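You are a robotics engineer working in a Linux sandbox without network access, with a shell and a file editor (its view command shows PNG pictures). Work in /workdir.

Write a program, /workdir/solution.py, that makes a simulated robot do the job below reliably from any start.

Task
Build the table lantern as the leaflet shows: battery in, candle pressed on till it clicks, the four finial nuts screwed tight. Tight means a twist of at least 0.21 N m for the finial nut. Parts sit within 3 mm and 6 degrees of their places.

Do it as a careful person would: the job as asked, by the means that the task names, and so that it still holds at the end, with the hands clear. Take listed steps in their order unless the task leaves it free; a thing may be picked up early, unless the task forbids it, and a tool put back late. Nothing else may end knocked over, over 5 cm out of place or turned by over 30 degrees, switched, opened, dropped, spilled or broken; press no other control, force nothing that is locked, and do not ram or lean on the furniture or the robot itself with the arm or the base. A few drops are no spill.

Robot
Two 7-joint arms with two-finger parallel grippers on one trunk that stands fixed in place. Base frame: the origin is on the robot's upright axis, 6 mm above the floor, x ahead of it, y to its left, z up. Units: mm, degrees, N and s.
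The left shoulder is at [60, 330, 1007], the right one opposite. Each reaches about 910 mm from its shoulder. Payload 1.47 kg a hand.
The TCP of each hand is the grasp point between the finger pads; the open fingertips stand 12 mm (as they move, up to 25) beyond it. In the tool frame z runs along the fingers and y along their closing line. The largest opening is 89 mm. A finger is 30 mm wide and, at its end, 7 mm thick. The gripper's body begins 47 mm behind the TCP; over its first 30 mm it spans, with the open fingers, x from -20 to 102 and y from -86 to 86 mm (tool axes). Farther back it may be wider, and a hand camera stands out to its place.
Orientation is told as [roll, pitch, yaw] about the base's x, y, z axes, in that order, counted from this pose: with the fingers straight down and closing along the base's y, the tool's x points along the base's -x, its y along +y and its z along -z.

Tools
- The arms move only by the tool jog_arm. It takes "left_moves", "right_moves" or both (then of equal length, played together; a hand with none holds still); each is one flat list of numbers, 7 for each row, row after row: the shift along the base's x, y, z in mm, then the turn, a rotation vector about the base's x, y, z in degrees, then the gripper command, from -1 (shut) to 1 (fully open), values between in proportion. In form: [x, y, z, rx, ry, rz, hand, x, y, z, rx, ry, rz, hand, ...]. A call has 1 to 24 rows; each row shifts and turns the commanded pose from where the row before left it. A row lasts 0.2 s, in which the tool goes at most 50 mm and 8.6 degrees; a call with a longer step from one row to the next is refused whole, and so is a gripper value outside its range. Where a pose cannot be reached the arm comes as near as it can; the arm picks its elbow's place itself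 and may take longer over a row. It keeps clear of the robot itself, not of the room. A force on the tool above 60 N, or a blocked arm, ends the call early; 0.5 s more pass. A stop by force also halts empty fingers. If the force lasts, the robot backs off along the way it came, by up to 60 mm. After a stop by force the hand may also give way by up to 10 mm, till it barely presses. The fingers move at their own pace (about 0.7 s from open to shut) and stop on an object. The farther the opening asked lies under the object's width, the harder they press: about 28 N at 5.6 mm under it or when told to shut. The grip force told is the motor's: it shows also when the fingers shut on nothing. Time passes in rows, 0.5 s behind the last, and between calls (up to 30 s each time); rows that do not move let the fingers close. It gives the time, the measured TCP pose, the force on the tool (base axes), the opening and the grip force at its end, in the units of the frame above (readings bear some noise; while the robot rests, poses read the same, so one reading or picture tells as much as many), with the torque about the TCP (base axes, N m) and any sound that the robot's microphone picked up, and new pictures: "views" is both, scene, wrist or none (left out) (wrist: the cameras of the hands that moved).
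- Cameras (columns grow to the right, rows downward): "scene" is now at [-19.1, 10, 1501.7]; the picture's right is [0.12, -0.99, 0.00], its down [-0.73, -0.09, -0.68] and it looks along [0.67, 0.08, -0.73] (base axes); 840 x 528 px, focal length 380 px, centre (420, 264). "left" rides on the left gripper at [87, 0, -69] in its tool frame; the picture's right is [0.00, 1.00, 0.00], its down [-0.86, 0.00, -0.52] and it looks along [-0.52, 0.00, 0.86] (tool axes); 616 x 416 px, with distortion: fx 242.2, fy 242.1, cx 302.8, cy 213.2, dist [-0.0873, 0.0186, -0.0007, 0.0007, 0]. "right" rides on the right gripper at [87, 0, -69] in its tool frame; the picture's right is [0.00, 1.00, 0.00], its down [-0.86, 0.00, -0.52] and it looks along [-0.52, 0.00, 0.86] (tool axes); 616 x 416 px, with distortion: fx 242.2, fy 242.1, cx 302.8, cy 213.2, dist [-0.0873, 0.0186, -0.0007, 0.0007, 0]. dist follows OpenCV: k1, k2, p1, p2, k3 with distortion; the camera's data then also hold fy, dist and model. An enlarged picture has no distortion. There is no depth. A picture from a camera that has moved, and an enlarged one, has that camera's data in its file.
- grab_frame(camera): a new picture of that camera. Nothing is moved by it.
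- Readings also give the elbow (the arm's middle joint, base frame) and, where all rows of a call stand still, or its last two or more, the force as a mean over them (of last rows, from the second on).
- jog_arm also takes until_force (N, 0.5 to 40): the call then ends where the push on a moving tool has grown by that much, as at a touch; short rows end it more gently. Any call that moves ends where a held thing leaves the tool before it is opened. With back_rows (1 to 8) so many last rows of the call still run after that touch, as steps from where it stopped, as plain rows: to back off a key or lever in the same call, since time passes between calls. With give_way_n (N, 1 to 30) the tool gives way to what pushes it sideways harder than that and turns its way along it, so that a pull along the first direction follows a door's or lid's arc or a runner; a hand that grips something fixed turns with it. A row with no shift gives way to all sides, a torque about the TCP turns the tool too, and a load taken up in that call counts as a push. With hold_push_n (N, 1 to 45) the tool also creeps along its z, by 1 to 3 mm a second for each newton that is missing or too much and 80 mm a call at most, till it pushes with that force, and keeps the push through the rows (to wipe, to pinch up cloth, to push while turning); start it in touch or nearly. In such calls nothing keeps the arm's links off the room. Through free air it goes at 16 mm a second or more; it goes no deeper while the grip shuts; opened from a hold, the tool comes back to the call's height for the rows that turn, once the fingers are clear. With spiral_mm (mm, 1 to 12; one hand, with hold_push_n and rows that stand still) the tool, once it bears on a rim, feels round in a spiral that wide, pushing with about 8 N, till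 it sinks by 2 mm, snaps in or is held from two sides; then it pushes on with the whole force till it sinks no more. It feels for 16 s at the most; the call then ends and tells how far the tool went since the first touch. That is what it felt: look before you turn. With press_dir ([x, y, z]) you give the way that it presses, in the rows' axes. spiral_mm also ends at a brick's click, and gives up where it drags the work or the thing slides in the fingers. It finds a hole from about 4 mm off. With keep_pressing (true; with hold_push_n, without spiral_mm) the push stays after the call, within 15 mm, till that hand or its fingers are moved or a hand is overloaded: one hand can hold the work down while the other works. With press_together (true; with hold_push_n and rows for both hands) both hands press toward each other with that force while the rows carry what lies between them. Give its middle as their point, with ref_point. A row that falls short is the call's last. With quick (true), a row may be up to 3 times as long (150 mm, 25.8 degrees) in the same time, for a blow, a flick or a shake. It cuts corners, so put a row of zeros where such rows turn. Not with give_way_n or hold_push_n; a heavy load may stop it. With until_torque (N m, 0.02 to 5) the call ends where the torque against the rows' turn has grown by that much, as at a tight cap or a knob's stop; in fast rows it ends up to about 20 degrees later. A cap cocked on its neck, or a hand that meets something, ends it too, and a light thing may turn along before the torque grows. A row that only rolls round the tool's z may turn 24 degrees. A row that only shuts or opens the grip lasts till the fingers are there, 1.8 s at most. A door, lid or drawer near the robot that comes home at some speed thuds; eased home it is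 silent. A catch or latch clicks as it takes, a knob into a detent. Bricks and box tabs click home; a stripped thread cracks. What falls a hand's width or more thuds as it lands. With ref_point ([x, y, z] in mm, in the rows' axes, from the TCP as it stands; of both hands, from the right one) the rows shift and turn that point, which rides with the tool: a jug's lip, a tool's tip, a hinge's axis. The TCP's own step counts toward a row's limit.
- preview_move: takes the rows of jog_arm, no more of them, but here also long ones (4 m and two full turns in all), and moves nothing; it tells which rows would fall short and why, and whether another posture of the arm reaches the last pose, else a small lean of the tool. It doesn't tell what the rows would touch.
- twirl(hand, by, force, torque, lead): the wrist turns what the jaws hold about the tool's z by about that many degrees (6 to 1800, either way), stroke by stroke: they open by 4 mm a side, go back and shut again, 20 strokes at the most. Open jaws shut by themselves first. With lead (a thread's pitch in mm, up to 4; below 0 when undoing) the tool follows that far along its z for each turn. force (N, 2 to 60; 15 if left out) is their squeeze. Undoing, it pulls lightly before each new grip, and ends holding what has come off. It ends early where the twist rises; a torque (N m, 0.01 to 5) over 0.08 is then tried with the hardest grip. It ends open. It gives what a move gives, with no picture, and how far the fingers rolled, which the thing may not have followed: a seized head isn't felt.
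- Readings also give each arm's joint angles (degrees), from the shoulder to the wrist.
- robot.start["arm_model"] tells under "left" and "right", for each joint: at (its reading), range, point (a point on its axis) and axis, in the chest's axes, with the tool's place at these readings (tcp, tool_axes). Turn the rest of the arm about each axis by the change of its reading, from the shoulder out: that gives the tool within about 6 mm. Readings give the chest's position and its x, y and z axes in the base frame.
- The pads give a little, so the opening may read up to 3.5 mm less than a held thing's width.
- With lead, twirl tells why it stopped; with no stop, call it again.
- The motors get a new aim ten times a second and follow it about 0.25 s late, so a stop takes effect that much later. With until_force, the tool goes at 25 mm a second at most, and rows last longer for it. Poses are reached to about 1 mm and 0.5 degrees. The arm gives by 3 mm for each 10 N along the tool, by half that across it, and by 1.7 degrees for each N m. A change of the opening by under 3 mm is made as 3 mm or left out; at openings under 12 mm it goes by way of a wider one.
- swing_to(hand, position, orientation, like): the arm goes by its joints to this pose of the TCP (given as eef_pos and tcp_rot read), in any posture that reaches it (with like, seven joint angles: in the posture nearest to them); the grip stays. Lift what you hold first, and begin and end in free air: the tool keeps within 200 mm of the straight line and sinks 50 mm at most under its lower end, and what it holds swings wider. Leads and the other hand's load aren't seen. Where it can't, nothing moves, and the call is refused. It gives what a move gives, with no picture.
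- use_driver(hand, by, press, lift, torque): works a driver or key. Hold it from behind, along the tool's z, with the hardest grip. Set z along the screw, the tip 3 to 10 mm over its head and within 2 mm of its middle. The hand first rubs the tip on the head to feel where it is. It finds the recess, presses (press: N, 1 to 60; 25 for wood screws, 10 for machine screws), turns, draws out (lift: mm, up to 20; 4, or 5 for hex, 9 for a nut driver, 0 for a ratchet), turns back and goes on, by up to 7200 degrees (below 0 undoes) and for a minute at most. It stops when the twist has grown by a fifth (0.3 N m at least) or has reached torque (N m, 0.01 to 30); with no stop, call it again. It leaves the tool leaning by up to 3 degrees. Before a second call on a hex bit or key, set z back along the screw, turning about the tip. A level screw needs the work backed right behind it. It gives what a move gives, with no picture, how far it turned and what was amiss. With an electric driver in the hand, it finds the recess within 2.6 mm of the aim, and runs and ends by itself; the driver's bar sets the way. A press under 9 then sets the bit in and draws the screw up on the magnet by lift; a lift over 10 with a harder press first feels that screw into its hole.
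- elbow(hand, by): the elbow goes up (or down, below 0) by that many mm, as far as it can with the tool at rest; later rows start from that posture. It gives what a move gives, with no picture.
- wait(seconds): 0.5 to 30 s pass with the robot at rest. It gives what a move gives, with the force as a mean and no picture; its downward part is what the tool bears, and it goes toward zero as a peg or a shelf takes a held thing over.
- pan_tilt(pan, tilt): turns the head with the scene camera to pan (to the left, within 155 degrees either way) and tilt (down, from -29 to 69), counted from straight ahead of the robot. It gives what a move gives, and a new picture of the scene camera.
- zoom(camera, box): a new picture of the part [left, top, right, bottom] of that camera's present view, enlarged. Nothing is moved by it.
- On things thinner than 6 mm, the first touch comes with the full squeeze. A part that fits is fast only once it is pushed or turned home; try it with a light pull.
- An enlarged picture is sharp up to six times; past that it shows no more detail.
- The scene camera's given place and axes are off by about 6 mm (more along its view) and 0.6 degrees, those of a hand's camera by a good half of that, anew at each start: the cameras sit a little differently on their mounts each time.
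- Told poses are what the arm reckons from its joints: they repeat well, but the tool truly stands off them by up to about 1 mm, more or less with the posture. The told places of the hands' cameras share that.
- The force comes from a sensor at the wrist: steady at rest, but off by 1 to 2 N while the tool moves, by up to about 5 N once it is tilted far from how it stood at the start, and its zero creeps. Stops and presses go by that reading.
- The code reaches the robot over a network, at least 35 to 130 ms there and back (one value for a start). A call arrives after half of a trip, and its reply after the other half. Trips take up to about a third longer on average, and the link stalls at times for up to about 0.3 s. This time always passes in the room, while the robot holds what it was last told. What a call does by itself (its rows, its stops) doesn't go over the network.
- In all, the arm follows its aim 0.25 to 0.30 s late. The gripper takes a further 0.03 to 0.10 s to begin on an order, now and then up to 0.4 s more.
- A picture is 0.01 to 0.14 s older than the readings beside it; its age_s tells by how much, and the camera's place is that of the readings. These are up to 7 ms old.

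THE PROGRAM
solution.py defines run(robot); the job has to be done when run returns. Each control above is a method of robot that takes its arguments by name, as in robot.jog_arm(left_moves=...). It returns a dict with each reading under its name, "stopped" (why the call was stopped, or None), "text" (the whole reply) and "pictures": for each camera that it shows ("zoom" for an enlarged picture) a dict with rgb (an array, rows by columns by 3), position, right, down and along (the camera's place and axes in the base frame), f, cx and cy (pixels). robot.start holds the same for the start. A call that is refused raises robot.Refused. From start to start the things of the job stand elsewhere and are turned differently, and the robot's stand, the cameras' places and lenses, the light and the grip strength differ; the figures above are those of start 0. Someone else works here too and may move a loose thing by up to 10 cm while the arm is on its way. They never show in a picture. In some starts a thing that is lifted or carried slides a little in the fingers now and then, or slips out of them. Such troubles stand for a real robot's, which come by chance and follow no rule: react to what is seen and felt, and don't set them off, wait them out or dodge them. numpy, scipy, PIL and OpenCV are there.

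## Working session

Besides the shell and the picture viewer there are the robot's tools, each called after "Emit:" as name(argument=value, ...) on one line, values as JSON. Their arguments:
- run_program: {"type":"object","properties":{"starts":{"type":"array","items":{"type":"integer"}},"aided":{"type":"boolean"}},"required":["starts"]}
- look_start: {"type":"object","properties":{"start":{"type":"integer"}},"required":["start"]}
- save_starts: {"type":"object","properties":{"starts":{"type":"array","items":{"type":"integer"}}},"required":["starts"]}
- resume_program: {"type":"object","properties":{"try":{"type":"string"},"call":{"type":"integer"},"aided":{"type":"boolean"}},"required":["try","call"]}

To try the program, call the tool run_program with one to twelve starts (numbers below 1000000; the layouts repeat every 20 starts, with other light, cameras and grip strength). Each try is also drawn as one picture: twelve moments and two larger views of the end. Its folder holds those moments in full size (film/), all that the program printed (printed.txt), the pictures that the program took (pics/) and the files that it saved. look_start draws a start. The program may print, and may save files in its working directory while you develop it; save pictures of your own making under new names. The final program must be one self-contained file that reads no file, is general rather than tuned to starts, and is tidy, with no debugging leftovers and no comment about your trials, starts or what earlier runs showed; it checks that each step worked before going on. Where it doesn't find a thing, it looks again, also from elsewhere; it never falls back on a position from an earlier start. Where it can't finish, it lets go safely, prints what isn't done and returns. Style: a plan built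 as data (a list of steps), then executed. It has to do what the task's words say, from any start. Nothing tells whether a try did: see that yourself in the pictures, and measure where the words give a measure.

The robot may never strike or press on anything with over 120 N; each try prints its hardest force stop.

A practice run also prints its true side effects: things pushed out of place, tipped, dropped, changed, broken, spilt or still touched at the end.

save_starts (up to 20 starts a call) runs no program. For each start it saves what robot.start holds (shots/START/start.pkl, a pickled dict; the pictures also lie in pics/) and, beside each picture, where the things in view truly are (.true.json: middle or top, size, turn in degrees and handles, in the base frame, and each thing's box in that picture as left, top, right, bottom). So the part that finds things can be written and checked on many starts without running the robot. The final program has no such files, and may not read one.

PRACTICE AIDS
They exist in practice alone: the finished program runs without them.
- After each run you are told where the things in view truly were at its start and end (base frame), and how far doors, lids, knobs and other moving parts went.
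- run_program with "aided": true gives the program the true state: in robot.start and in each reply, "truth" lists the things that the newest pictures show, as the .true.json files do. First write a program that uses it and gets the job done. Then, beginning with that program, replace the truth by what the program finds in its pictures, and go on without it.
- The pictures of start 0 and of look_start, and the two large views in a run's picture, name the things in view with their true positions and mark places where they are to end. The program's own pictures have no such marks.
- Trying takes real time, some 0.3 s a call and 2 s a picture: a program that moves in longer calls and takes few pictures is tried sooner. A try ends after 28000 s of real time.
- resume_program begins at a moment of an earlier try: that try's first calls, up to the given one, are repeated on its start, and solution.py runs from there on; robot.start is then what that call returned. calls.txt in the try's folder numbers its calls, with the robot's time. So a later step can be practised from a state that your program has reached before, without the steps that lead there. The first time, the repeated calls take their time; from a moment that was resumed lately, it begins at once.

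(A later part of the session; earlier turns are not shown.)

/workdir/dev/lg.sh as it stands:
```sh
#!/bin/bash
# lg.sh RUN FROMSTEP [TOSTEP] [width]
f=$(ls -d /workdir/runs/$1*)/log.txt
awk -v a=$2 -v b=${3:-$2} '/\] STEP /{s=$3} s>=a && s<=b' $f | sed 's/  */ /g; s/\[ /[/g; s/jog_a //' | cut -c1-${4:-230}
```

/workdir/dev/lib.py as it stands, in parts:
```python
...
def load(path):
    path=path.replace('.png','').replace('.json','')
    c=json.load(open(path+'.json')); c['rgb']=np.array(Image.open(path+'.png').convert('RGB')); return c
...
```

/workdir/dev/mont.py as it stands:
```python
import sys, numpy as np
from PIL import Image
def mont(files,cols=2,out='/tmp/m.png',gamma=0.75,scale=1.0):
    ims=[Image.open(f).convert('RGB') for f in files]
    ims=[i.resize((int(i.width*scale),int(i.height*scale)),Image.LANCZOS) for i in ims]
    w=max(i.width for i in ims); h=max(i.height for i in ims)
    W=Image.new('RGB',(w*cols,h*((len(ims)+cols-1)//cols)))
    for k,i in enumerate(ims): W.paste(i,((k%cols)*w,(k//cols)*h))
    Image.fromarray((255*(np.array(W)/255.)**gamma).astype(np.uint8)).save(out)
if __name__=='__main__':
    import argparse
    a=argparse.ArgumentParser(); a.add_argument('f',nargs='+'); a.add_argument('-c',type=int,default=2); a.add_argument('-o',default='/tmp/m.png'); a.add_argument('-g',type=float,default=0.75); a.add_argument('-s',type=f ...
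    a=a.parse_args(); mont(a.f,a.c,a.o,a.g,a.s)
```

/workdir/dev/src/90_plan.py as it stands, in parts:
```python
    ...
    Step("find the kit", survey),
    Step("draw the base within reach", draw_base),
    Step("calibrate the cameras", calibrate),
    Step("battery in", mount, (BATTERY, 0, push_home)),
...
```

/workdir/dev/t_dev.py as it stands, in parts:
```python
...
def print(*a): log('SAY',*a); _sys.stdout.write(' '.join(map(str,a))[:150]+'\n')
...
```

```bash
cd /workdir; tail -n 22 /tmp/mem.log | awk 'NR%3==0'; for s in 3 6; do dev/lg.sh 022_start$s 6 6 210 | tail -24 | sed "s/{'until_force': /{uf/; s/(left hand): on the row's line.*//" | grep -v -E 'SAY|END'; done; dev/lg.sh 022_start4 3 3 250;  dev/lg.sh 022_start2 3 3 330 | tail -12
```

```text
06:09:01 1471 33 3.67
06:12:01 1159 25 2.30
06:15:01 986 17 0.55
[245] . l 14 [65. -249.8 181.2] t 376.0 [623.4, 77.1, 1070.9] [0.4, -0.2, -178.0] F [0.3, -0.3, -0.2] w 22.0 
[246] . wait l 1 [0. 0. 0.] {'seconds': 0.5} t 377.1 [623.4, 77.0, 1070.9] [0.4, -0.2, -178.0] F [0.3, -0.3, -0.2] w 22.0 
[248] fit post sup [0.74 0.71] [622.94 75.96 935.98 -0.28 -0.12 2.51] moved [-0.16 -0.08 -0.49 -0.18 -0.21 0.53]
[248] fit lantern sup [0.79 0.75] [572.76 20.6 729.69 -0. 0. 2.26] moved [-0.87 -0.17 -0.15 -0. -0. 0.24]
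[249] . l 5 [0. -2. -8.3] {uf5} t 379.2 [623.4, 74.3, 1062.3] [-0.1, -0.2, -178.5] F [0.0, -0.3, -0.5] w 22.0 
[250] . wait l 1 [0. 0. 0.] {'seconds': 0.5} t 380.3 [623.5, 74.3, 1062.4] [-0.1, -0.2, -178.5] F [0.1, -0.3, -0.6] w 22.0 
[252] fit post sup [0.81 0.71] [623.07 74.73 927.66 0.32 -0.22 2.02] moved [0.08 0.29 0.18 0.1 -0.11 0. ]
[252] fit lantern sup [0.82 0.76] [572.86 21.02 729.67 -0. 0. 2.31] moved [0.12 0.41 -0.02 -0. -0. 0.05]
[253] . l 2 [0.1 1.1 -7.5] t 381.7 [623.7, 76.2, 1055.1] [0.4, -0.2, -178.0] F [0.2, -0.6, -0.6] w 22.0 
[254] . l 1 [0. 0. 0.] t 382.5 [623.7, 76.3, 1055.0] [0.4, -0.2, -178.0] F [0.1, -0.5, -0.6] w 22.0 
[255] . l 2 [-0.4 -0.3 -0.1] t 383.5 [623.8, 75.2, 1054.8] [0.4, -0.2, -178.0] F [-0.1, -0.5, -0.4] w 22.0 
[256] . l 2 [-0.4 0.4 0.1] t 384.6 [622.6, 76.3, 1054.9] [0.4, -0.2, -177.9] F [0.0, -0.4, -0.5] w 22.0 
[257] . l 2 [0.3 -0.3 0. ] t 385.6 [623.0, 75.8, 1055.1] [0.4, -0.2, -178.0] F [0.0, -0.3, -0.5] w 22.0 
[257] aimed [-0.11 -0.02 164.69 -0.18 -0.22 0.21]
[258] . l 7 [0. 0. -6.7] {uf3} t 387.6 [623.3, 75.6, 1047.8] [0.4, -0.2, -178.0] F [0.2, -0.5, -0.5] w 22.0 
[258] gate 162 1.0 [0.18 -0.23 157.39 -0.18 -0.22 0.21] [0.2 -0.2 0. ]
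[259] . l 24 [0. 0. -116.4] {uf5} t 389.0 [623.0, 75.9, 1039.1] [0.4, -0.2, -178.0] F [0.2, -0.3, 0.3] w 22.0 STOP 4 
[260] . l 24 [0. 0. -117.3] {uf5} t 390.1 [623.0, 76.0, 1039.1] [0.4, -0.2, -178.0] F [0.3, -0.2, 0.0] w 22.0 STOP 2 
[261] . l 24 [0. 0. -117.3] {uf5} t 391.1 [623.0, 76.1, 1039.1] [0.4, -0.2, -178.0] F [0.3, -0.2, 0.2] w 22.0 STOP 2 
[262] . l 24 [0. 0. -117.3] {uf5} t 392.2 [623.0, 76.2, 1039.1] [0.4, -0.2, -178.0] F [-0.1, -0.2, 0.5] w 22.0 STOP 2 
[263] . wait l 1 [0. 0. 0.] {'seconds': 1.0} t 393.8 [623.0, 76.2, 1039.1] [0.4, -0.2, -178.0] F [-0.1, 0.0, 0.1] w 22.0 
[247] fit post sup [0.8 0.7] [631.84 76.41 943.55 0.14 -0.58 2.44] moved [-0.25 0.1 0.2 -0.01 -0.25 -0.01]
[247] fit lantern sup [0.81 0.78] [581.13 21.58 745.31 -0. 0. 2.45] moved [-0.49 -0.12 -0.17 -0. -0. 0.22]
[248] . l 2 [0.4 -0.3 -7.7] t 368.3 [632.5, 76.0, 1071.2] [0.1, -0.6, -178.0] F [0.3, 0.0, -0.4] w 22.0 
[249] . l 1 [0. 0. 0.] t 369.0 [632.5, 76.0, 1070.9] [0.1, -0.6, -178.0] F [0.1, -0.2, -0.5] w 22.0 
[250] . l 2 [-0.3 -0.1 -0.1] t 370.0 [632.5, 75.9, 1070.9] [0.1, -0.6, -178.0] F [0.0, -0.1, -0.4] w 22.0 
[251] . l 2 [-0.3 -0.1 -0.1] t 371.0 [631.5, 75.9, 1070.8] [0.1, -0.6, -178.0] F [0.0, -0.1, 0.0] w 22.0 
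[252] . l 2 [0.3 -0.1 -0.1] t 372.0 [632.7, 76.0, 1070.3] [0.1, -0.6, -178.0] F [-0.2, -0.3, -0.3] w 22.0 
[253] . l 2 [-0.4 -0.1 0.2] t 373.0 [631.6, 76.1, 1070.6] [0.1, -0.6, -178.0] F [0.1, 0.1, -0.7] w 22.0 
[254] . l 2 [0.2 -0.2 0. ] t 373.9 [631.5, 74.9, 1071.2] [0.1, -0.6, -178.0] F [0.1, 0.5, -0.1] w 22.0 
[255] . l 2 [0.3 0.5 -0.3] t 374.9 [632.6, 75.8, 1070.9] [0.1, -0.6, -178.0] F [0.4, 0.2, 0.0] w 22.0 
[256] . l 2 [-0.4 -0. -0.1] t 375.9 [631.8, 75.7, 1070.3] [0.1, -0.6, -178.0] F [-0.1, 0.2, -0.4] w 22.0 
[256] aimed [-0.2 -0.08 164.14 0.13 -0.08 -0.01]
[257] . l 7 [0. 0. -6.1] {uf3} t 378.7 [632.3, 75.7, 1063.8] [0.1, -0.6, -178.0] F [1.7, 0.1, 0.0] w 22.0 
[257] gate 162 1.0 [0.3 -0.1 157.64 0.13 -0.08 -0.01] [1.8 -0.1 0.4]
[258] . l 2 [0.4 -0. 0. ] t 379.7 [632.3, 75.7, 1063.8] [0.1, -0.6, -178.0] F [2.0, 0.0, 0.0] w 22.0 
[259] . l 2 [0.5 -0. 0. ] t 380.6 [632.7, 75.7, 1063.4] [0.1, -0.8, -178.0] F [0.9, 0.0, -0.6] w 22.0 
[260] . l 24 [0. 0. -116.3] {uf5} t 382.1 [632.3, 75.4, 1054.7] [0.1, -0.8, -178.0] F [0.8, -0.5, -0.1] w 22.0 STOP 4 
[261] . l 24 [0. 0. -117.1] {uf5} t 383.1 [632.4, 75.9, 1054.7] [0.2, -0.9, -178.0] F [0.6, -0.1, -0.1] w 22.0 STOP 3 
[262] . l 24 [0. 0. -117.1] {uf5} t 384.2 [632.4, 75.9, 1054.7] [0.1, -0.9, -178.0] F [0.3, 0.0, -0.2] w 22.0 STOP 3 
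[263] . l 24 [0. 0. -117.1] {uf5} t 385.3 [632.4, 75.9, 1054.7] [0.1, -0.9, -178.0] F [0.3, 0.3, -0.2] w 22.0 STOP 3 
[264] . wait l 1 [0. 0. 0.] {'seconds': 1.0} t 386.8 [632.4, 75.9, 1054.7] [0.1, -0.9, -178.0] F [0.4, 0.1, -0.1] w 22.0 
[124] STEP 3 battery in t 181.6 cpu 30 real 215
[125] . l 1 [0. 0. 0.] t 187.3 [389.9, 499.4, 1096.9] [0.1, -0.1, -153.0] F [-0.2, 0.4, 0.2] w 42.0 
[126] . l 15 [385.5 -138.5 -278.9] t 189.8 [611.4, 419.5, 935.9] [0.1, 2.1, -168.9] F [-0.4, 0.4, -0.1] w 42.0 left hand out of reach, approached as far as the arm can: row 8 (row 8: joint 6 at its end (1 is at the shoulder); short by 20.0 mm and 1.0
[127] . wait l 1 [0. 0. 0.] {'seconds': 0.5} t 190.9 [611.4, 419.6, 935.7] [0.1, 2.1, -168.9] F [-0.5, 0.2, 0.0] w 42.0 
[128] track battery (8, 0) sup 0.90 [776.16 359.74 751.58 0. -0. 5.59] moved [-0.32 -1.19 -0.04 0. -0. 0. ]
[129] . l 24 [89.3 -32.7 -71.8] {'until_force': 5} t 192.3 [612.4, 417.3, 932.2] [0.1, 2.1, -169.0] F [-0.8, 0.3, 0.2] w 42.0 left hand out of reach, approached as far as the arm can: row 2 (row 2: joint 6 at its end (1 is at the shoulder); short by 
[130] . l 24 [74.4 -27.3 -78.9] {'until_force': 5} t 193.3 [614.9, 415.9, 927.9] [0.1, 2.3, -168.9] F [-0.3, 0.4, 0.2] w 42.0 left hand out of reach, approached as far as the arm can: row 2 (row 2: joint 6 at its end (1 is at the shoulder); short by 
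[131] . l 1 [0. 0. 0.] t 194.1 [614.9, 415.9, 928.1] [0.1, 2.3, -168.9] F [-0.2, 0.5, 0.1] w 42.0 
[132] REFUSED jog_arm row 1 steps farther than a row can; nothing moved
[132] SAY battery in: jog_arm was refused: row 1 steps farther than a row can; nothing moved
[133] . wait l 1 [0. 0. 0.] {'seconds': 1.0} t 195.8 [614.9, 415.9, 928.1] [0.1, 2.3, -168.9] F [-0.2, 0.4, 0.1] w 42.0 
[135] SAY Not done: battery in; candle pressed on; post 1; post 2; post 3; post 4; skirt board 1; skirt board 2; skirt board 3; skirt board 4; lattice panel 1; lattice panel 2; lattice panel 3; lattice panel 4; top frame; finial nut 1 tight; finial n
[135] END t 195.8 cpu 31 real 226
[148] . l 15 [380.6 -98. -279.8] t 241.6 [771.4, 403.2, 818.2] [-0.3, 0.1, -179.1] F [-0.1, -0.3, 0.8] w 42.0 
[149] . wait l 1 [0. 0. 0.] {'seconds': 0.5} t 242.7 [771.1, 402.8, 817.5] [-0.3, 0.0, -179.1] F [0.1, -0.3, 0.3] w 42.0 
[150] track battery (8, 0) sup 0.84 [769.3 401.25 751.4 0. -0. 1.08] moved [-1.6 -0.4 -0.18 0. -0. 0. ]
[151] . l 7 [-1.8 -1.6 -33.5] {'until_force': 5} t 244.9 [769.1, 401.1, 783.4] [0.2, 0.0, -178.6] F [0.2, -0.2, 0.2] w 42.0 
[152] . l 1 [0. 0. 0.] t 245.7 [769.2, 401.4, 783.8] [0.2, 0.1, -178.6] F [0.0, -0.3, 0.3] w 42.0 
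[153] . l 1 [0. 0. 0.] t 246.7 [769.2, 401.4, 783.9] [0.2, 0.1, -178.6] F [0.3, -0.3, 0.2] w 29.6 
[154] . l 3 [0. 0. 14.] t 247.9 [769.3, 401.2, 797.4] [0.2, 0.0, -178.6] F [0.0, -0.3, -0.4] w 29.6 
[155] . l 18 [-185.8 -380.8 181.8] t 251.6 [610.8, 75.4, 980.0] [0.0, 0.3, -178.7] F [0.1, 0.3, 0.1] w 0.0 heard: thud | STOP 16 (left hand): the held thing left the tool; the commanded pose is now the measured one
[155] SAY battery in: the left hand was stopped on its way: stopped in row 16 (left hand): the held thing left the tool; the commanded pose is now the measured one
[156] . wait l 1 [0. 0. 0.] {'seconds': 1.0} t 253.2 [610.6, 75.5, 980.4] [0.1, 0.2, -178.8] F [0.2, -0.3, 0.0] w 0.0 
[158] SAY Not done: battery in; candle pressed on; post 1; post 2; post 3; post 4; skirt board 1; skirt board 2; skirt board 3; skirt board 4; lattice panel 1; lattice panel 2; lattice panel 3; lattice panel 4; top frame; finial nut 1 tight; finial nut 2 tight; finial nut 3 tight; finial nut 4 tight; roof; hands clear
[158] END t 253.2 cpu 81 real 351
```

```bash
cd /workdir; cat > dev/joints.py <<'E'
import pickle,glob,sys,numpy as np
np.set_printoptions(precision=0,suppress=True,linewidth=200)
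run,side,a,b=sys.argv[1],sys.argv[2],int(sys.argv[3]),int(sys.argv[4])
f=open(glob.glob('/workdir/runs/'+run+'*')[0]+'/rec.pkl','rb'); i=-1; last=None
while True:
    try: n,k,r=pickle.load(f)
    except EOFError: break
    i+=1
    if i==0 and 'arm_model' in r: print(r['arm_model'][side]['range'])
    if side+'_joint angles' in r and a<=i<=b:
        j=np.array(r[side+'_joint angles'])
        if last is None or abs(j-last).max()>float(sys.argv[5] if len(sys.argv)>5 else 12):
            print(i,n[:5],j,np.array(r[side+'_eef_pos']),np.array(r[side+'_tcp_rot']),'elb',np.array(r[side+'_elbow'])); last=j
E
python3 dev/joints.py 022_start4 left 0 135; python3 dev/joints.py 022_start3 left 85 200; grep -h "out of reach" runs/022*/log.txt | sed 's/.*left hand out/L out/; s/.*right hand out/R out/' | cut -c1-260 | head
```

```text
[[-175.0, 175.0], [-116.0, 118.0], [-175.0, 175.0], [-3.0, 181.0], [-175.0, 175.0], [-95.0, 178.0], [-175.0, 175.0]]
0 start [  44.  -28.  -29.  128.  -14.   78. -159.] [ 412.  281. 1042.] [-0.  0.  0.] elb [   7.  418. 1287.]
1 swing [-26. -21.  -1. 116.  -0.  84.   0.] [ 390.  500. 1097.] [   0.    0. -153.] elb [  11.  307. 1300.]
7 jog_a [ -4. -14.  26. 131.  11.  16.  -5.] [ 571.  116. 1084.] [  0.  45. 160.] elb [  39.  306. 1303.]
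8 jog_a [ -8.   2.  29. 120.  -5.   8.   4.] [ 647.  103. 1082.] [ -0.  50. 159.] elb [ 118.  313. 1298.]
11 jog_a [  6.  17.  32.  90. -16.  68.  41.] [ 564.   29. 1031.] [ -0.  10. 180.] elb [ 185.  289. 1274.]
14 jog_a [-27. -20.  -0. 116.   0.  85.   0.] [ 391.  498. 1098.] [   0.    0. -153.] elb [  13.  306. 1300.]
21 jog_a [-93. -70. 113. 112. -16. -15.  86.] [663.  -4. 831.] [   0.   62. -180.] elb [ 123.   51. 1088.]
22 jog_a [-104.  -73.  117.   99.  -16.  -13.   84.] [716.  -5. 816.] [   0.   62. -180.] elb [ 174.   63. 1071.]
24 jog_a [-93. -72. 114. 112. -13. -15.  85.] [658.  -5. 814.] [  -0.   62. -180.] elb [ 121.   47. 1077.]
29 jog_a [-89. -71. 108. 133. -15. -34.  84.] [615. 102. 830.] [ -0.  62. 180.] elb [ 103.   47. 1088.]
31 jog_a [-99. -74. 111. 121. -15. -33.  84.] [670. 100. 815.] [  0.  62. 180.] elb [ 155.   55. 1072.]
34 jog_a [-81. -71. 108. 140. -10. -34.  83.] [576.  98. 830.] [   0.   62. -180.] elb [  65.   44. 1088.]
39 jog_a [-80. -69. 111. 125. -10. -16.  83.] [595.  -4. 832.] [   0.   62. -180.] elb [  60.   46. 1096.]
47 jog_a [-80. -68. 109. 143.  -8. -34.  80.] [563. 102. 831.] [   1.   62. -179.] elb [  58.   48. 1101.]
55 jog_a [-69. -68. 110. 133.  -4. -15.  81.] [539.  -7. 831.] [ -0.  62. 180.] elb [   6.   53. 1101.]
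60 jog_a [-59. -70. 101. 135. -45. -11. 123.] [491. -16. 832.] [   0.   62. -180.] elb [ -40.   65. 1097.]
63 jog_a [-66. -73. 104. 151. -14. -33.  93.] [509.  95. 830.] [  0.  62. 180.] elb [  -9.   50. 1079.]
64 jog_a [-78. -75. 107. 141. -14. -35.  91.] [564.  95. 815.] [  0.  62. 180.] elb [  51.   39. 1068.]
68 jog_a [-57. -66. 109. 156.   2. -27.  80.] [467.  84. 830.] [   0.   62. -180.] elb [ -48.   73. 1112.]
73 jog_a [-75. -54. 137. 123.  86. -27.  -8.] [485. -18. 831.] [   0.   62. -180.] elb [  27.   70. 1149.]
81 jog_a [ -85.   34.   94.   87.  146.  -95. -147.] [ 390.  500. 1096.] [   0.   -0. -153.] elb [ 126.  487. 1251.]
82 jog_a [-148.   20.  176.  142.  175.   -1. -175.] [458. 122. 993.] [  3.  58. 154.] elb [  17.  362. 1300.]
86 jog_a [ -21.   71.  110.  101.   92.  -86. -176.] [511.  64. 994.] [-20.  20.  96.] elb [ 331.  382. 1118.]
90 jog_a [  10.   67.   94.   40.   97.  -95. -176.] [574.  39. 996.] [ -4.  15. 131.] elb [ 315.  230. 1123.]
94 jog_a [  17.   66.   86.   28.  101.  -96. -169.] [575.  44. 995.] [ -1.  14. 146.] elb [ 302.  200. 1122.]
98 jog_a [ -28.   52.   78.   54.  116.  -81. -153.] [ 654.  339. 1050.] [   0.   25. -179.] elb [ 295.  394. 1178.]
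101 jog_a [ -85.   34.   94.   87.  146.  -94. -147.] [ 390.  499. 1097.] [   0.    0. -153.] elb [ 126.  485. 1252.]
126 jog_a [ -18.   68.   58.   25.  127.  -96. -165.] [611. 420. 936.] [   0.    2. -169.] elb [ 342.  373. 1092.]
[[-175.0, 175.0], [-116.0, 118.0], [-175.0, 175.0], [-3.0, 181.0], [-175.0, 175.0], [-95.0, 178.0], [-175.0, 175.0]]
85 jog_a [-73. -69. 130. 113.  97. -16. -12.] [519. -32. 801.] [   0.   62. -180.] elb [  17.   45. 1080.]
91 jog_a [-65. -24.  29. 116.  12.  86. -12.] [ 391.  499. 1097.] [   0.    0. -153.] elb [  50.  249. 1293.]
92 jog_a [-28. -46.  65. 153. 127.  27. -94.] [453.  94. 976.] [  1.  60. 150.] elb [ -90.  196. 1227.]
96 jog_a [-108.  -39.  119.   78.   41.   86. -120.] [550.  -9. 983.] [-0.  8. 49.] elb [ 168.  149. 1218.]
100 jog_a [-104.  -52.  103.   76.   54.   82.  -26.] [609.   0. 983.] [  0.   8. 149.] elb [ 167.  111. 1178.]
104 jog_a [-102.  -62.   89.   76.   56.   94.   68.] [590.  54. 981.] [  -0.    8. -111.] elb [ 166.   88. 1144.]
108 jog_a [-109.  -41.   88.  104.   56.   60.  -34.] [ 659.  338. 1034.] [   0.   25. -179.] elb [ 172.  166. 1228.]
111 jog_a [-102.  -42.   50.  114.   31.   95.  -31.] [ 389.  499. 1097.] [   0.    0. -153.] elb [ 133.  173. 1249.]
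136 jog_a [-162.  -74.  125.   42.   54.   78.  -24.] [783. 339. 807.] [  0.   3. 172.] elb [ 349.  284. 1059.]
143 jog_a [-99. -45. 107.  84.  43.  79.   9.] [572.  21. 969.] [  -0.    3. -178.] elb [ 145.  122. 1203.]
147 jog_a [-100.  -52.  113.   94.   51.   67.    4.] [572.  21. 852.] [  -0.    3. -178.] elb [ 148.   97. 1169.]
164 jog_a [-100.  -46.  107.   84.   44.   80.    8.] [573.  21. 963.] [   0.    2. -178.] elb [ 148.  119. 1198.]
169 jog_a [-149.  -59.  121.   69.   49.   77.  -32.] [720. 348. 861.] [  0.   0. 172.] elb [ 310.  231. 1134.]
179 jog_a [-104.  -46.  108.   78.   43.   86.    9.] [574.  20. 986.] [  -0.    0. -178.] elb [ 162.  127. 1200.]
183 jog_a [-103.  -52.  113.   89.   50.   73.    5.] [574.  21. 870.] [   0.   -0. -178.] elb [ 161.  102. 1170.]
L out of reach, approached as far as the arm can: row 11 (row 11: joint 3, 5, 7 at its end (1 is at the shoulder); short by 13.0 mm and 2.0 degrees)
L out of reach, approached as far as the arm can: row 12 (row 12: joint 7 at its end (1 is at the shoulder); short by 7.0 mm and 5.0 degrees)
L out of reach, approached as far as the arm can: row 7 (row 7: joint 6, 7 at its end (1 is at the shoulder); short by 11.0 mm and 5.0 degrees)
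L out of reach, approached as far as the arm can: row 3 (row 3: joint 6 at its end (1 is at the shoulder); short by 2.0 mm and 3.0 degrees)
L out of reach, approached as far as the arm can: row 8 (row 8: joint 6 at its end (1 is at the shoulder); short by 20.0 mm and 1.0 degrees)
L out of reach, approached as far as the arm can: row 2 (row 2: joint 6 at its end (1 is at the shoulder); short by 6.0 mm and 0.0 degrees)
L out of reach, approached as far as the arm can: row 2 (row 2: joint 6 at its end (1 is at the shoulder); short by 6.0 mm and 0.0 degrees)
L out of reach, approached as far as the arm can: row 1 (row 1: joint 3, 5, 7 at its end (1 is at the shoulder); short by 7.0 mm and 6.0 degrees)
L out of reach, approached as far as the arm can: row 3 (row 3: joint 5, 7 at its end (1 is at the shoulder); short by 10.0 mm and 3.0 degrees)
L out of reach, approached as far as the arm can: row 16 (row 16: joint 6 at its end (1 is at the shoulder); short by 5.0 mm and 5.0 degrees)
```

```bash
cd /workdir; grep -E "track lantern \((36|130)|SAY" runs/022*/log.txt | grep -v "Not done" | sed 's/  */ /g' | cut -c1-220; grep -h -E "STEP (1|2|3) " runs/022*/log.txt | awk '{printf "%s ", $0; if (NR%3==0) print ""}' | sed 's/draw the base within reach//; s/calibrate the cameras//; s/battery in//'; grep -h -E "pushed|pressed \[|seated (batt|cand)" runs/022*/log.txt | sed 's/  */ /g'| cut -c1-120
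```

```text
runs/022_start2/log.txt:[30] track lantern (36, 18) sup 0.60 [742.69 104.37 745.63 0. 0. 11.06] moved [ 2.57 0.31 0.8 -0. 0. 0.98]
runs/022_start2/log.txt:[40] track lantern (36, 18) sup 0.55 [707.2 77.27 744.34 0. 0. 3.56] moved [ 5.91 1.65 -1.29 0. 0. 1.75]
runs/022_start2/log.txt:[42] track lantern (130, 45) sup 0.57 [707.27 77.33 744.4 0. 0. 3.61] moved [ 5.97 1.71 -1.23 0. 0. 1.81]
runs/022_start2/log.txt:[52] track lantern (36, 18) sup 0.50 [679.29 55.31 743.66 0. 0. -0.47] moved [ 5.78 -0.8 -0.73 -0. 0. 1.75]
runs/022_start2/log.txt:[54] track lantern (130, 45) sup 0.55 [679.48 55.53 743.24 0. 0. -0.11] moved [ 5.96 -0.57 -1.15 -0. 0. 2.11]
runs/022_start2/log.txt:[64] track lantern (36, 18) sup 0.59 [653.11 55.79 744.88 0. 0. 10.21] moved [ 2.26 0.55 0.95 -0. 0. 0.73]
runs/022_start2/log.txt:[66] track lantern (130, 45) sup 0.60 [653.03 55.8 744.8 0. 0. 9.94] moved [ 2.18 0.57 0.88 -0. -0. 0.46]
runs/022_start2/log.txt:[76] track lantern (36, 18) sup 0.52 [619.44 29.58 744.12 0. 0. 1.34] moved [ 7.54 -1.69 -0.68 0. 0. 1.38]
runs/022_start2/log.txt:[78] track lantern (130, 45) sup 0.53 [619.4 29.45 743.98 0. 0. 1.29] moved [ 7.5 -1.82 -0.82 0. 0. 1.33]
runs/022_start2/log.txt:[88] track lantern (36, 18) sup 0.50 [593.84 13.76 743.94 0. 0. -4.68] moved [ 7.14 -2.82 0.04 0. 0. 0.17]
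runs/022_start2/log.txt:[90] track lantern (130, 45) sup 0.52 [593.92 13.78 743.67 0. 0. -4.61] moved [ 7.21 -2.79 -0.23 0. 0. 0.24]
runs/022_start2/log.txt:[100] track lantern (36, 18) sup 0.58 [577.48 20.39 744.67 0. 0. -0.05] moved [ 0.79 0.18 1.24 -0. 0. -0.28]
runs/022_start2/log.txt:[102] track lantern (130, 45) sup 0.58 [577.27 20.29 744.55 0. 0. -0.18] moved [ 0.59 0.08 1.13 -0. -0. -0.41]
runs/022_start2/log.txt:[155] SAY battery in: the left hand was stopped on its way: stopped in row 16 (left hand): the held thing left the tool; the commanded pose is now the measured one
runs/022_start3/log.txt:[38] track lantern (36, 18) sup 0.57 [719.42 21.55 725.79 -0. 0. 6.3 ] moved [10.28 -2.79 -0.57 -0. 0. 2.15]
runs/022_start3/log.txt:[40] track lantern (130, 45) sup 0.63 [719.25 21.92 725.78 -0. 0. 6.5 ] moved [10.14 -2.41 -0.58 0. 0. 2.35]
runs/022_start3/log.txt:[58] track lantern (36, 18) sup 0.56 [657.23 21.93 725.66 -0. 0. 8.63] moved [ 9.3 -0.68 -0.26 0. -0. 4.26]
runs/022_start3/log.txt:[60] track lantern (130, 45) sup 0.62 [657.34 22.3 725.82 -0. 0. 8.78] moved [ 9.44 -0.32 -0.1 0. 0. 4.42]
runs/022_start3/log.txt:[78] track lantern (36, 18) sup 0.56 [593.75 23.18 725.77 -0. 0. 7.74] moved [ 9.84 -1.71 -0.11 -0. 0. 3.27]
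runs/022_start3/log.txt:[80] track lantern (130, 45) sup 0.60 [593.4 23.49 725.76 -0. 0. 7.9 ] moved [ 9.51 -1.37 -0.12 -0. 0. 3.44]
runs/022_start3/log.txt:[90] track lantern (36, 18) sup 0.64 [575.57 19.13 725.66 -0. 0. 2.04] moved [-1.51 -2.43 -0.1 0. -0. 0.24]
runs/022_start3/log.txt:[262] SAY post 2: the post sticks on its way down
runs/022_start4/log.txt:[38] track lantern (36, 18) sup 0.66 [703.74 55.75 742.04 0. -0. 8.2 ] moved [ 5.97 2.3 1.26 -0. 0. 0.31]
runs/022_start4/log.txt:[72] track lantern (36, 18) sup 0.63 [593.42 41.45 741.43 -0. 0. 7.34] moved [ 4.2 2.41 1.18 -0. -0. -0.48]
runs/022_start4/log.txt:[132] SAY battery in: jog_arm was refused: row 1 steps farther than a row can; nothing moved
runs/022_start5/log.txt:[30] track lantern (36, 18) sup 0.58 [756.86 100.31 747.16 0. 0. 0.4 ] moved [ 6.11 9.83 -0.4 -0. 0. 1.14]
runs/022_start5/log.txt:[32] track lantern (130, 45) sup 0.28 [752.63 88.77 748.04 0. -0. 11.29] moved [ 2.03 -1.76 0.48 -0. -0. 12.03]
runs/022_start5/log.txt:[42] track lantern (36, 18) sup 0.55 [735.29 92.12 747.25 0. 0. -4.19] moved [ 7.87 9.85 0.08 -0. 0. 0.14]
runs/022_start5/log.txt:[44] track lantern (130, 45) sup 0.59 [735.05 91.97 747.41 0. 0. -4.29] moved [ 7.64 9.68 0.25 -0. -0. 0.04]
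runs/022_start5/log.txt:[62] track lantern (36, 18) sup 0.58 [683.41 76.87 747.26 0. 0. -0.01] moved [10.02 8.27 -0. -0. 0. 0.25]
runs/022_start5/log.txt:[64] track lantern (130, 45) sup 0.60 [683.33 76.75 747.35 0. 0. -0.03] moved [ 9.94 8.15 0.08 -0. 0. 0.24]
runs/022_start5/log.txt:[82] track lantern (36, 18) sup 0.58 [632.75 58.57 747.37 -0. -0. 1.04] moved [ 9.21 7.18 0.39 -0. -0. 0.27]
runs/022_start5/log.txt:[84] track lantern (130, 45) sup 0.60 [632.74 58.56 747.31 -0. -0. 1.02] moved [ 9.2 7.17 0.34 -0. -0. 0.25]
runs/022_start5/log.txt:[94] track lantern (36, 18) sup 0.60 [609.2 48.56 747.32 -0. -0. -0.62] moved [ 6.33 10.22 0. -0. -0. 2.5 ]
runs/022_start5/log.txt:[96] track lantern (130, 45) sup 0.61 [609.3 48.49 747.31 -0. -0. -0.59] moved [ 6.43 10.16 -0.01 -0. -0. 2.53]
runs/022_start5/log.txt:[114] track lantern (36, 18) sup 0.58 [589.07 45.09 747.41 -0. -0. 3.2 ] moved [ 7.1 6.71 0.67 -0. -0. -0.17]
runs/022_start5/log.txt:[116] track lantern (130, 45) sup 0.58 [588.98 45.03 747.35 -0. -0. 3.19] moved [ 7.01 6.66 0.61 -0. -0. -0.19]
runs/022_start5/log.txt:[274] SAY post 2: the post sticks on its way down
runs/022_start6/log.txt:[30] track lantern (36, 18) sup 0.57 [731.72 24.14 746.86 0. 0. -2.93] moved [14.06 6.22 -2.15 0. 0. 1.4 ]
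runs/022_start6/log.txt:[32] track lantern (130, 45) sup 0.59 [731.56 23.88 747.02 0. 0. -2.98] moved [13.92 5.95 -1.99 -0. 0. 1.34]
runs/022_start6/log.txt:[66] track lantern (36, 18) sup 0.58 [629.07 20.32 746.74 -0. 0. -4.77] moved [12.49 5.28 -1.54 0. 0. 0.09]
runs/022_start6/log.txt:[68] track lantern (130, 45) sup 0.61 [629.06 20.33 746.75 -0. 0. -4.97] moved [12.47 5.29 -1.53 -0. 0. -0.11]
runs/022_start6/log.txt:[86] track lantern (36, 18) sup 0.58 [585.51 21.36 746.7 -0. 0. -0.4 ] moved [ 8.91 2.79 -1.64 -0. 0. 0.93]
runs/022_start6/log.txt:[88] track lantern (130, 45) sup 0.61 [585.36 20.99 746.98 -0. 0. -0.48] moved [ 8.77 2.42 -1.36 -0. 0. 0.85]
runs/022_start6/log.txt:[263] SAY post 2: the post sticks on its way down
runs/022_start7/log.txt:[129] SAY battery in: jog_arm was refused: row 1 steps farther than a row can; nothing moved
runs/022_start8/log.txt:[30] track lantern (36, 18) sup 0.55 [704.13 23.89 732.38 0. 0. -3.81] moved [ 5.33 -3.68 -1.45 -0. 0. -1.32]
runs/022_start8/log.txt:[32] track lantern (130, 45) sup 0.62 [704.28 24.33 732.02 0. 0. -4.69] moved [ 5.46 -3.23 -1.82 -0. 0. -2.2 ]
runs/022_start8/log.txt:[42] track lantern (36, 18) sup 0.59 [670.44 31.51 734.09 -0. 0. 8.18] moved [ 0.72 -0.45 2.07 -0. 0. 1.91]
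runs/022_start8/log.txt:[44] track lantern (130, 45) sup 0.60 [670.46 31.11 733.74 -0. 0. 7.93] moved [ 0.7 -0.86 1.72 -0. -0. 1.66]
runs/022_start8/log.txt:[62] track lantern (36, 18) sup 0.58 [603.97 27.9 733.66 -0. 0. 7.93] moved [ 1.29 0.62 1.97 -0. 0. 2.13]
runs/022_start8/log.txt:[64] track lantern (130, 45) sup 0.61 [603.91 27.54 733.31 -0. 0. 7.73] moved [ 1.2 0.27 1.62 -0. -0. 1.93]
runs/022_start8/log.txt:[74] track lantern (36, 18) sup 0.56 [571.41 12.26 733.01 -0. 0. -5.86] moved [ 6.46 -3.17 -0.3 -0. 0. -1.49]
runs/022_start8/log.txt:[76] track lantern (130, 45) sup 0.57 [571.6 12.43 732.83 -0. 0. -5.74] moved [ 6.65 -2.98 -0.48 -0. 0. -1.37]
runs/022_start8/log.txt:[86] track lantern (36, 18) sup 0.59 [559.38 18.12 734.16 -0. 0. -1.35] moved [ 1.08 0.18 1.33 -0. 0. 0.91]
runs/022_start8/log.txt:[88] track lantern (130, 45) sup 0.59 [559.47 17.46 733.78 -0. 0. -1.19] moved [ 1.2 -0.47 0.95 -0. -0. 1.08]
runs/022_start8/log.txt:[140] SAY battery in: jog_arm was refused: row 1 steps farther than a row can; nothing moved
runs/022_start9/log.txt:[62] track lantern (36, 18) sup 0.61 [686.85 53.18 733.31 -0. 0. -0.9 ] moved [15.22 6.18 -0. -0. 0. -0.5 ]
runs/022_start9/log.txt:[80] track lantern (36, 18) sup 0.60 [639.81 38.32 733.23 -0. 0. 0.86] moved [14.22 6.11 -0.09 -0. 0. 1.47]
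runs/022_start9/log.txt:[90] track lantern (36, 18) sup 0.62 [620.3 29.76 733.24 -0. 0. -4.04] moved [10.84 8.1 0.01 -0. 0. 0.89]
runs/022_start9/log.txt:[108] track lantern (36, 18) sup 0.58 [585.42 26.32 733.46 -0. 0. 2.57] moved [ 8.99 3.64 0.3 -0. -0. -0. ]
runs/022_start9/log.txt:[110] track lantern (130, 45) sup 0.60 [585.33 26.26 733.42 -0. 0. 2.6 ] moved [ 8.89 3.58 0.26 -0. 0. 0.02]
runs/022_start9/log.txt:[276] SAY post 2: the post sticks on its way down
[18] STEP 1  t 27.4 cpu 15 real 68 [103] STEP 2  t 173.8 cpu 74 real 280 [146] STEP 3  t 232.8 cpu 81 real 335 
[18] STEP 1  t 29.6 cpu 15 real 72 [91] STEP 2  t 151.6 cpu 47 real 219 [134] STEP 3  t 211.6 cpu 54 real 277 
[18] STEP 1  t 29.8 cpu 15 real 72 [81] STEP 2  t 127.9 cpu 23 real 160 [124] STEP 3  t 181.6 cpu 30 real 215 
[18] STEP 1  t 28.5 cpu 15 real 73 [117] STEP 2  t 197.7 cpu 74 real 294 [160] STEP 3  t 259.7 cpu 81 real 351 
[18] STEP 1  t 28.1 cpu 15 real 69 [97] STEP 2  t 158.4 cpu 48 real 223 [140] STEP 3  t 217.0 cpu 56 real 282 
[18] STEP 1  t 30.1 cpu 16 real 74 [77] STEP 2  t 124.0 cpu 21 real 155 [120] STEP 3  t 178.6 cpu 29 real 215 
[18] STEP 1  t 27.6 cpu 15 real 70 [89] STEP 2  t 153.2 cpu 64 real 246 [132] STEP 3  t 206.8 cpu 71 real 296 
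[18] STEP 1  t 28.8 cpu 16 real 72 [111] STEP 2  t 171.4 cpu 35 real 222 [154] STEP 3  t 232.8 cpu 42 real 278 
[162] pushed [-1.57 -0.24 1.47 -0.23 0.08 0.26]
[167] seated battery [-0.96 0.03 2.95 -0.18 -5.08 0.06] 0.7869970416683859
[198] pressed [0.07 0.04 1.53 0.18 0.12 0.23] []
[199] pressed [ 0.35 -0.07 1.23 0.18 0.02 0.23] []
[200] pressed [-0.44 0.08 -0.07 0.08 0.02 0.23] ['snap']
[205] seated candle [-0.19 -0.05 -0.56 -0.07 -0.1 0.01] 0.9242047208195343
[184] pushed [ 0.32 -0.71 3.45 0.24 -0.06 0.21]
[189] seated battery [ 0.45 -0.39 3.14 0.4 -0.28 0.03] 0.8968780548948807
[212] pressed [ 0.1 -0.03 0.91 0.33 -0.18 0.2 ] []
[213] pressed [-0.19 0.1 -0.19 0.23 -0.18 0.2 ] ['snap']
[218] seated candle [-0.27 -0. -0.16 0.01 -0.05 0.14] 0.9224775330894682
[163] pushed [ 2. -0.04 0.86 -0.14 0.01 0.48]
[168] seated battery [ 0.64 -0.15 3.29 -0.27 2.05 -0.06] 0.8701070246613257
[189] pressed [ 0.36 -0.13 1.44 0.21 0.19 -0.13] []
[190] pressed [ 1.13 -0.36 1.44 0.21 0.09 -0.13] []
[191] pressed [ 2.02 -0.39 0.34 0.21 -0.01 -0.03] []
[196] seated candle [-0.38 -0.15 0.83 -0.02 -0.22 0.02] 0.919960034565325
[179] pushed [ 1.07 -0.26 -1.05 0.25 -0.44 0.18]
[184] seated battery [ 0.01 -0.39 0.77 -0.16 0.19 0.13] 0.886408118859394
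[213] pressed [-0.01 0.14 0.34 0.02 -0.3 0.24] ['snap']
[218] seated candle [-0.2 0.05 -0.13 0.1 -0.24 0.08] 0.9265114931668892
```

```bash
cd /workdir; ls runs/022_start2/pics | tail -3; python3 dev/mont.py $(ls runs/022_start2/pics/*scene.png | tail -1) $(ls runs/022_start2/pics/*left.png | tail -1) -c 2
```

```text
184_scene.png
185_left.json
185_left.png
```

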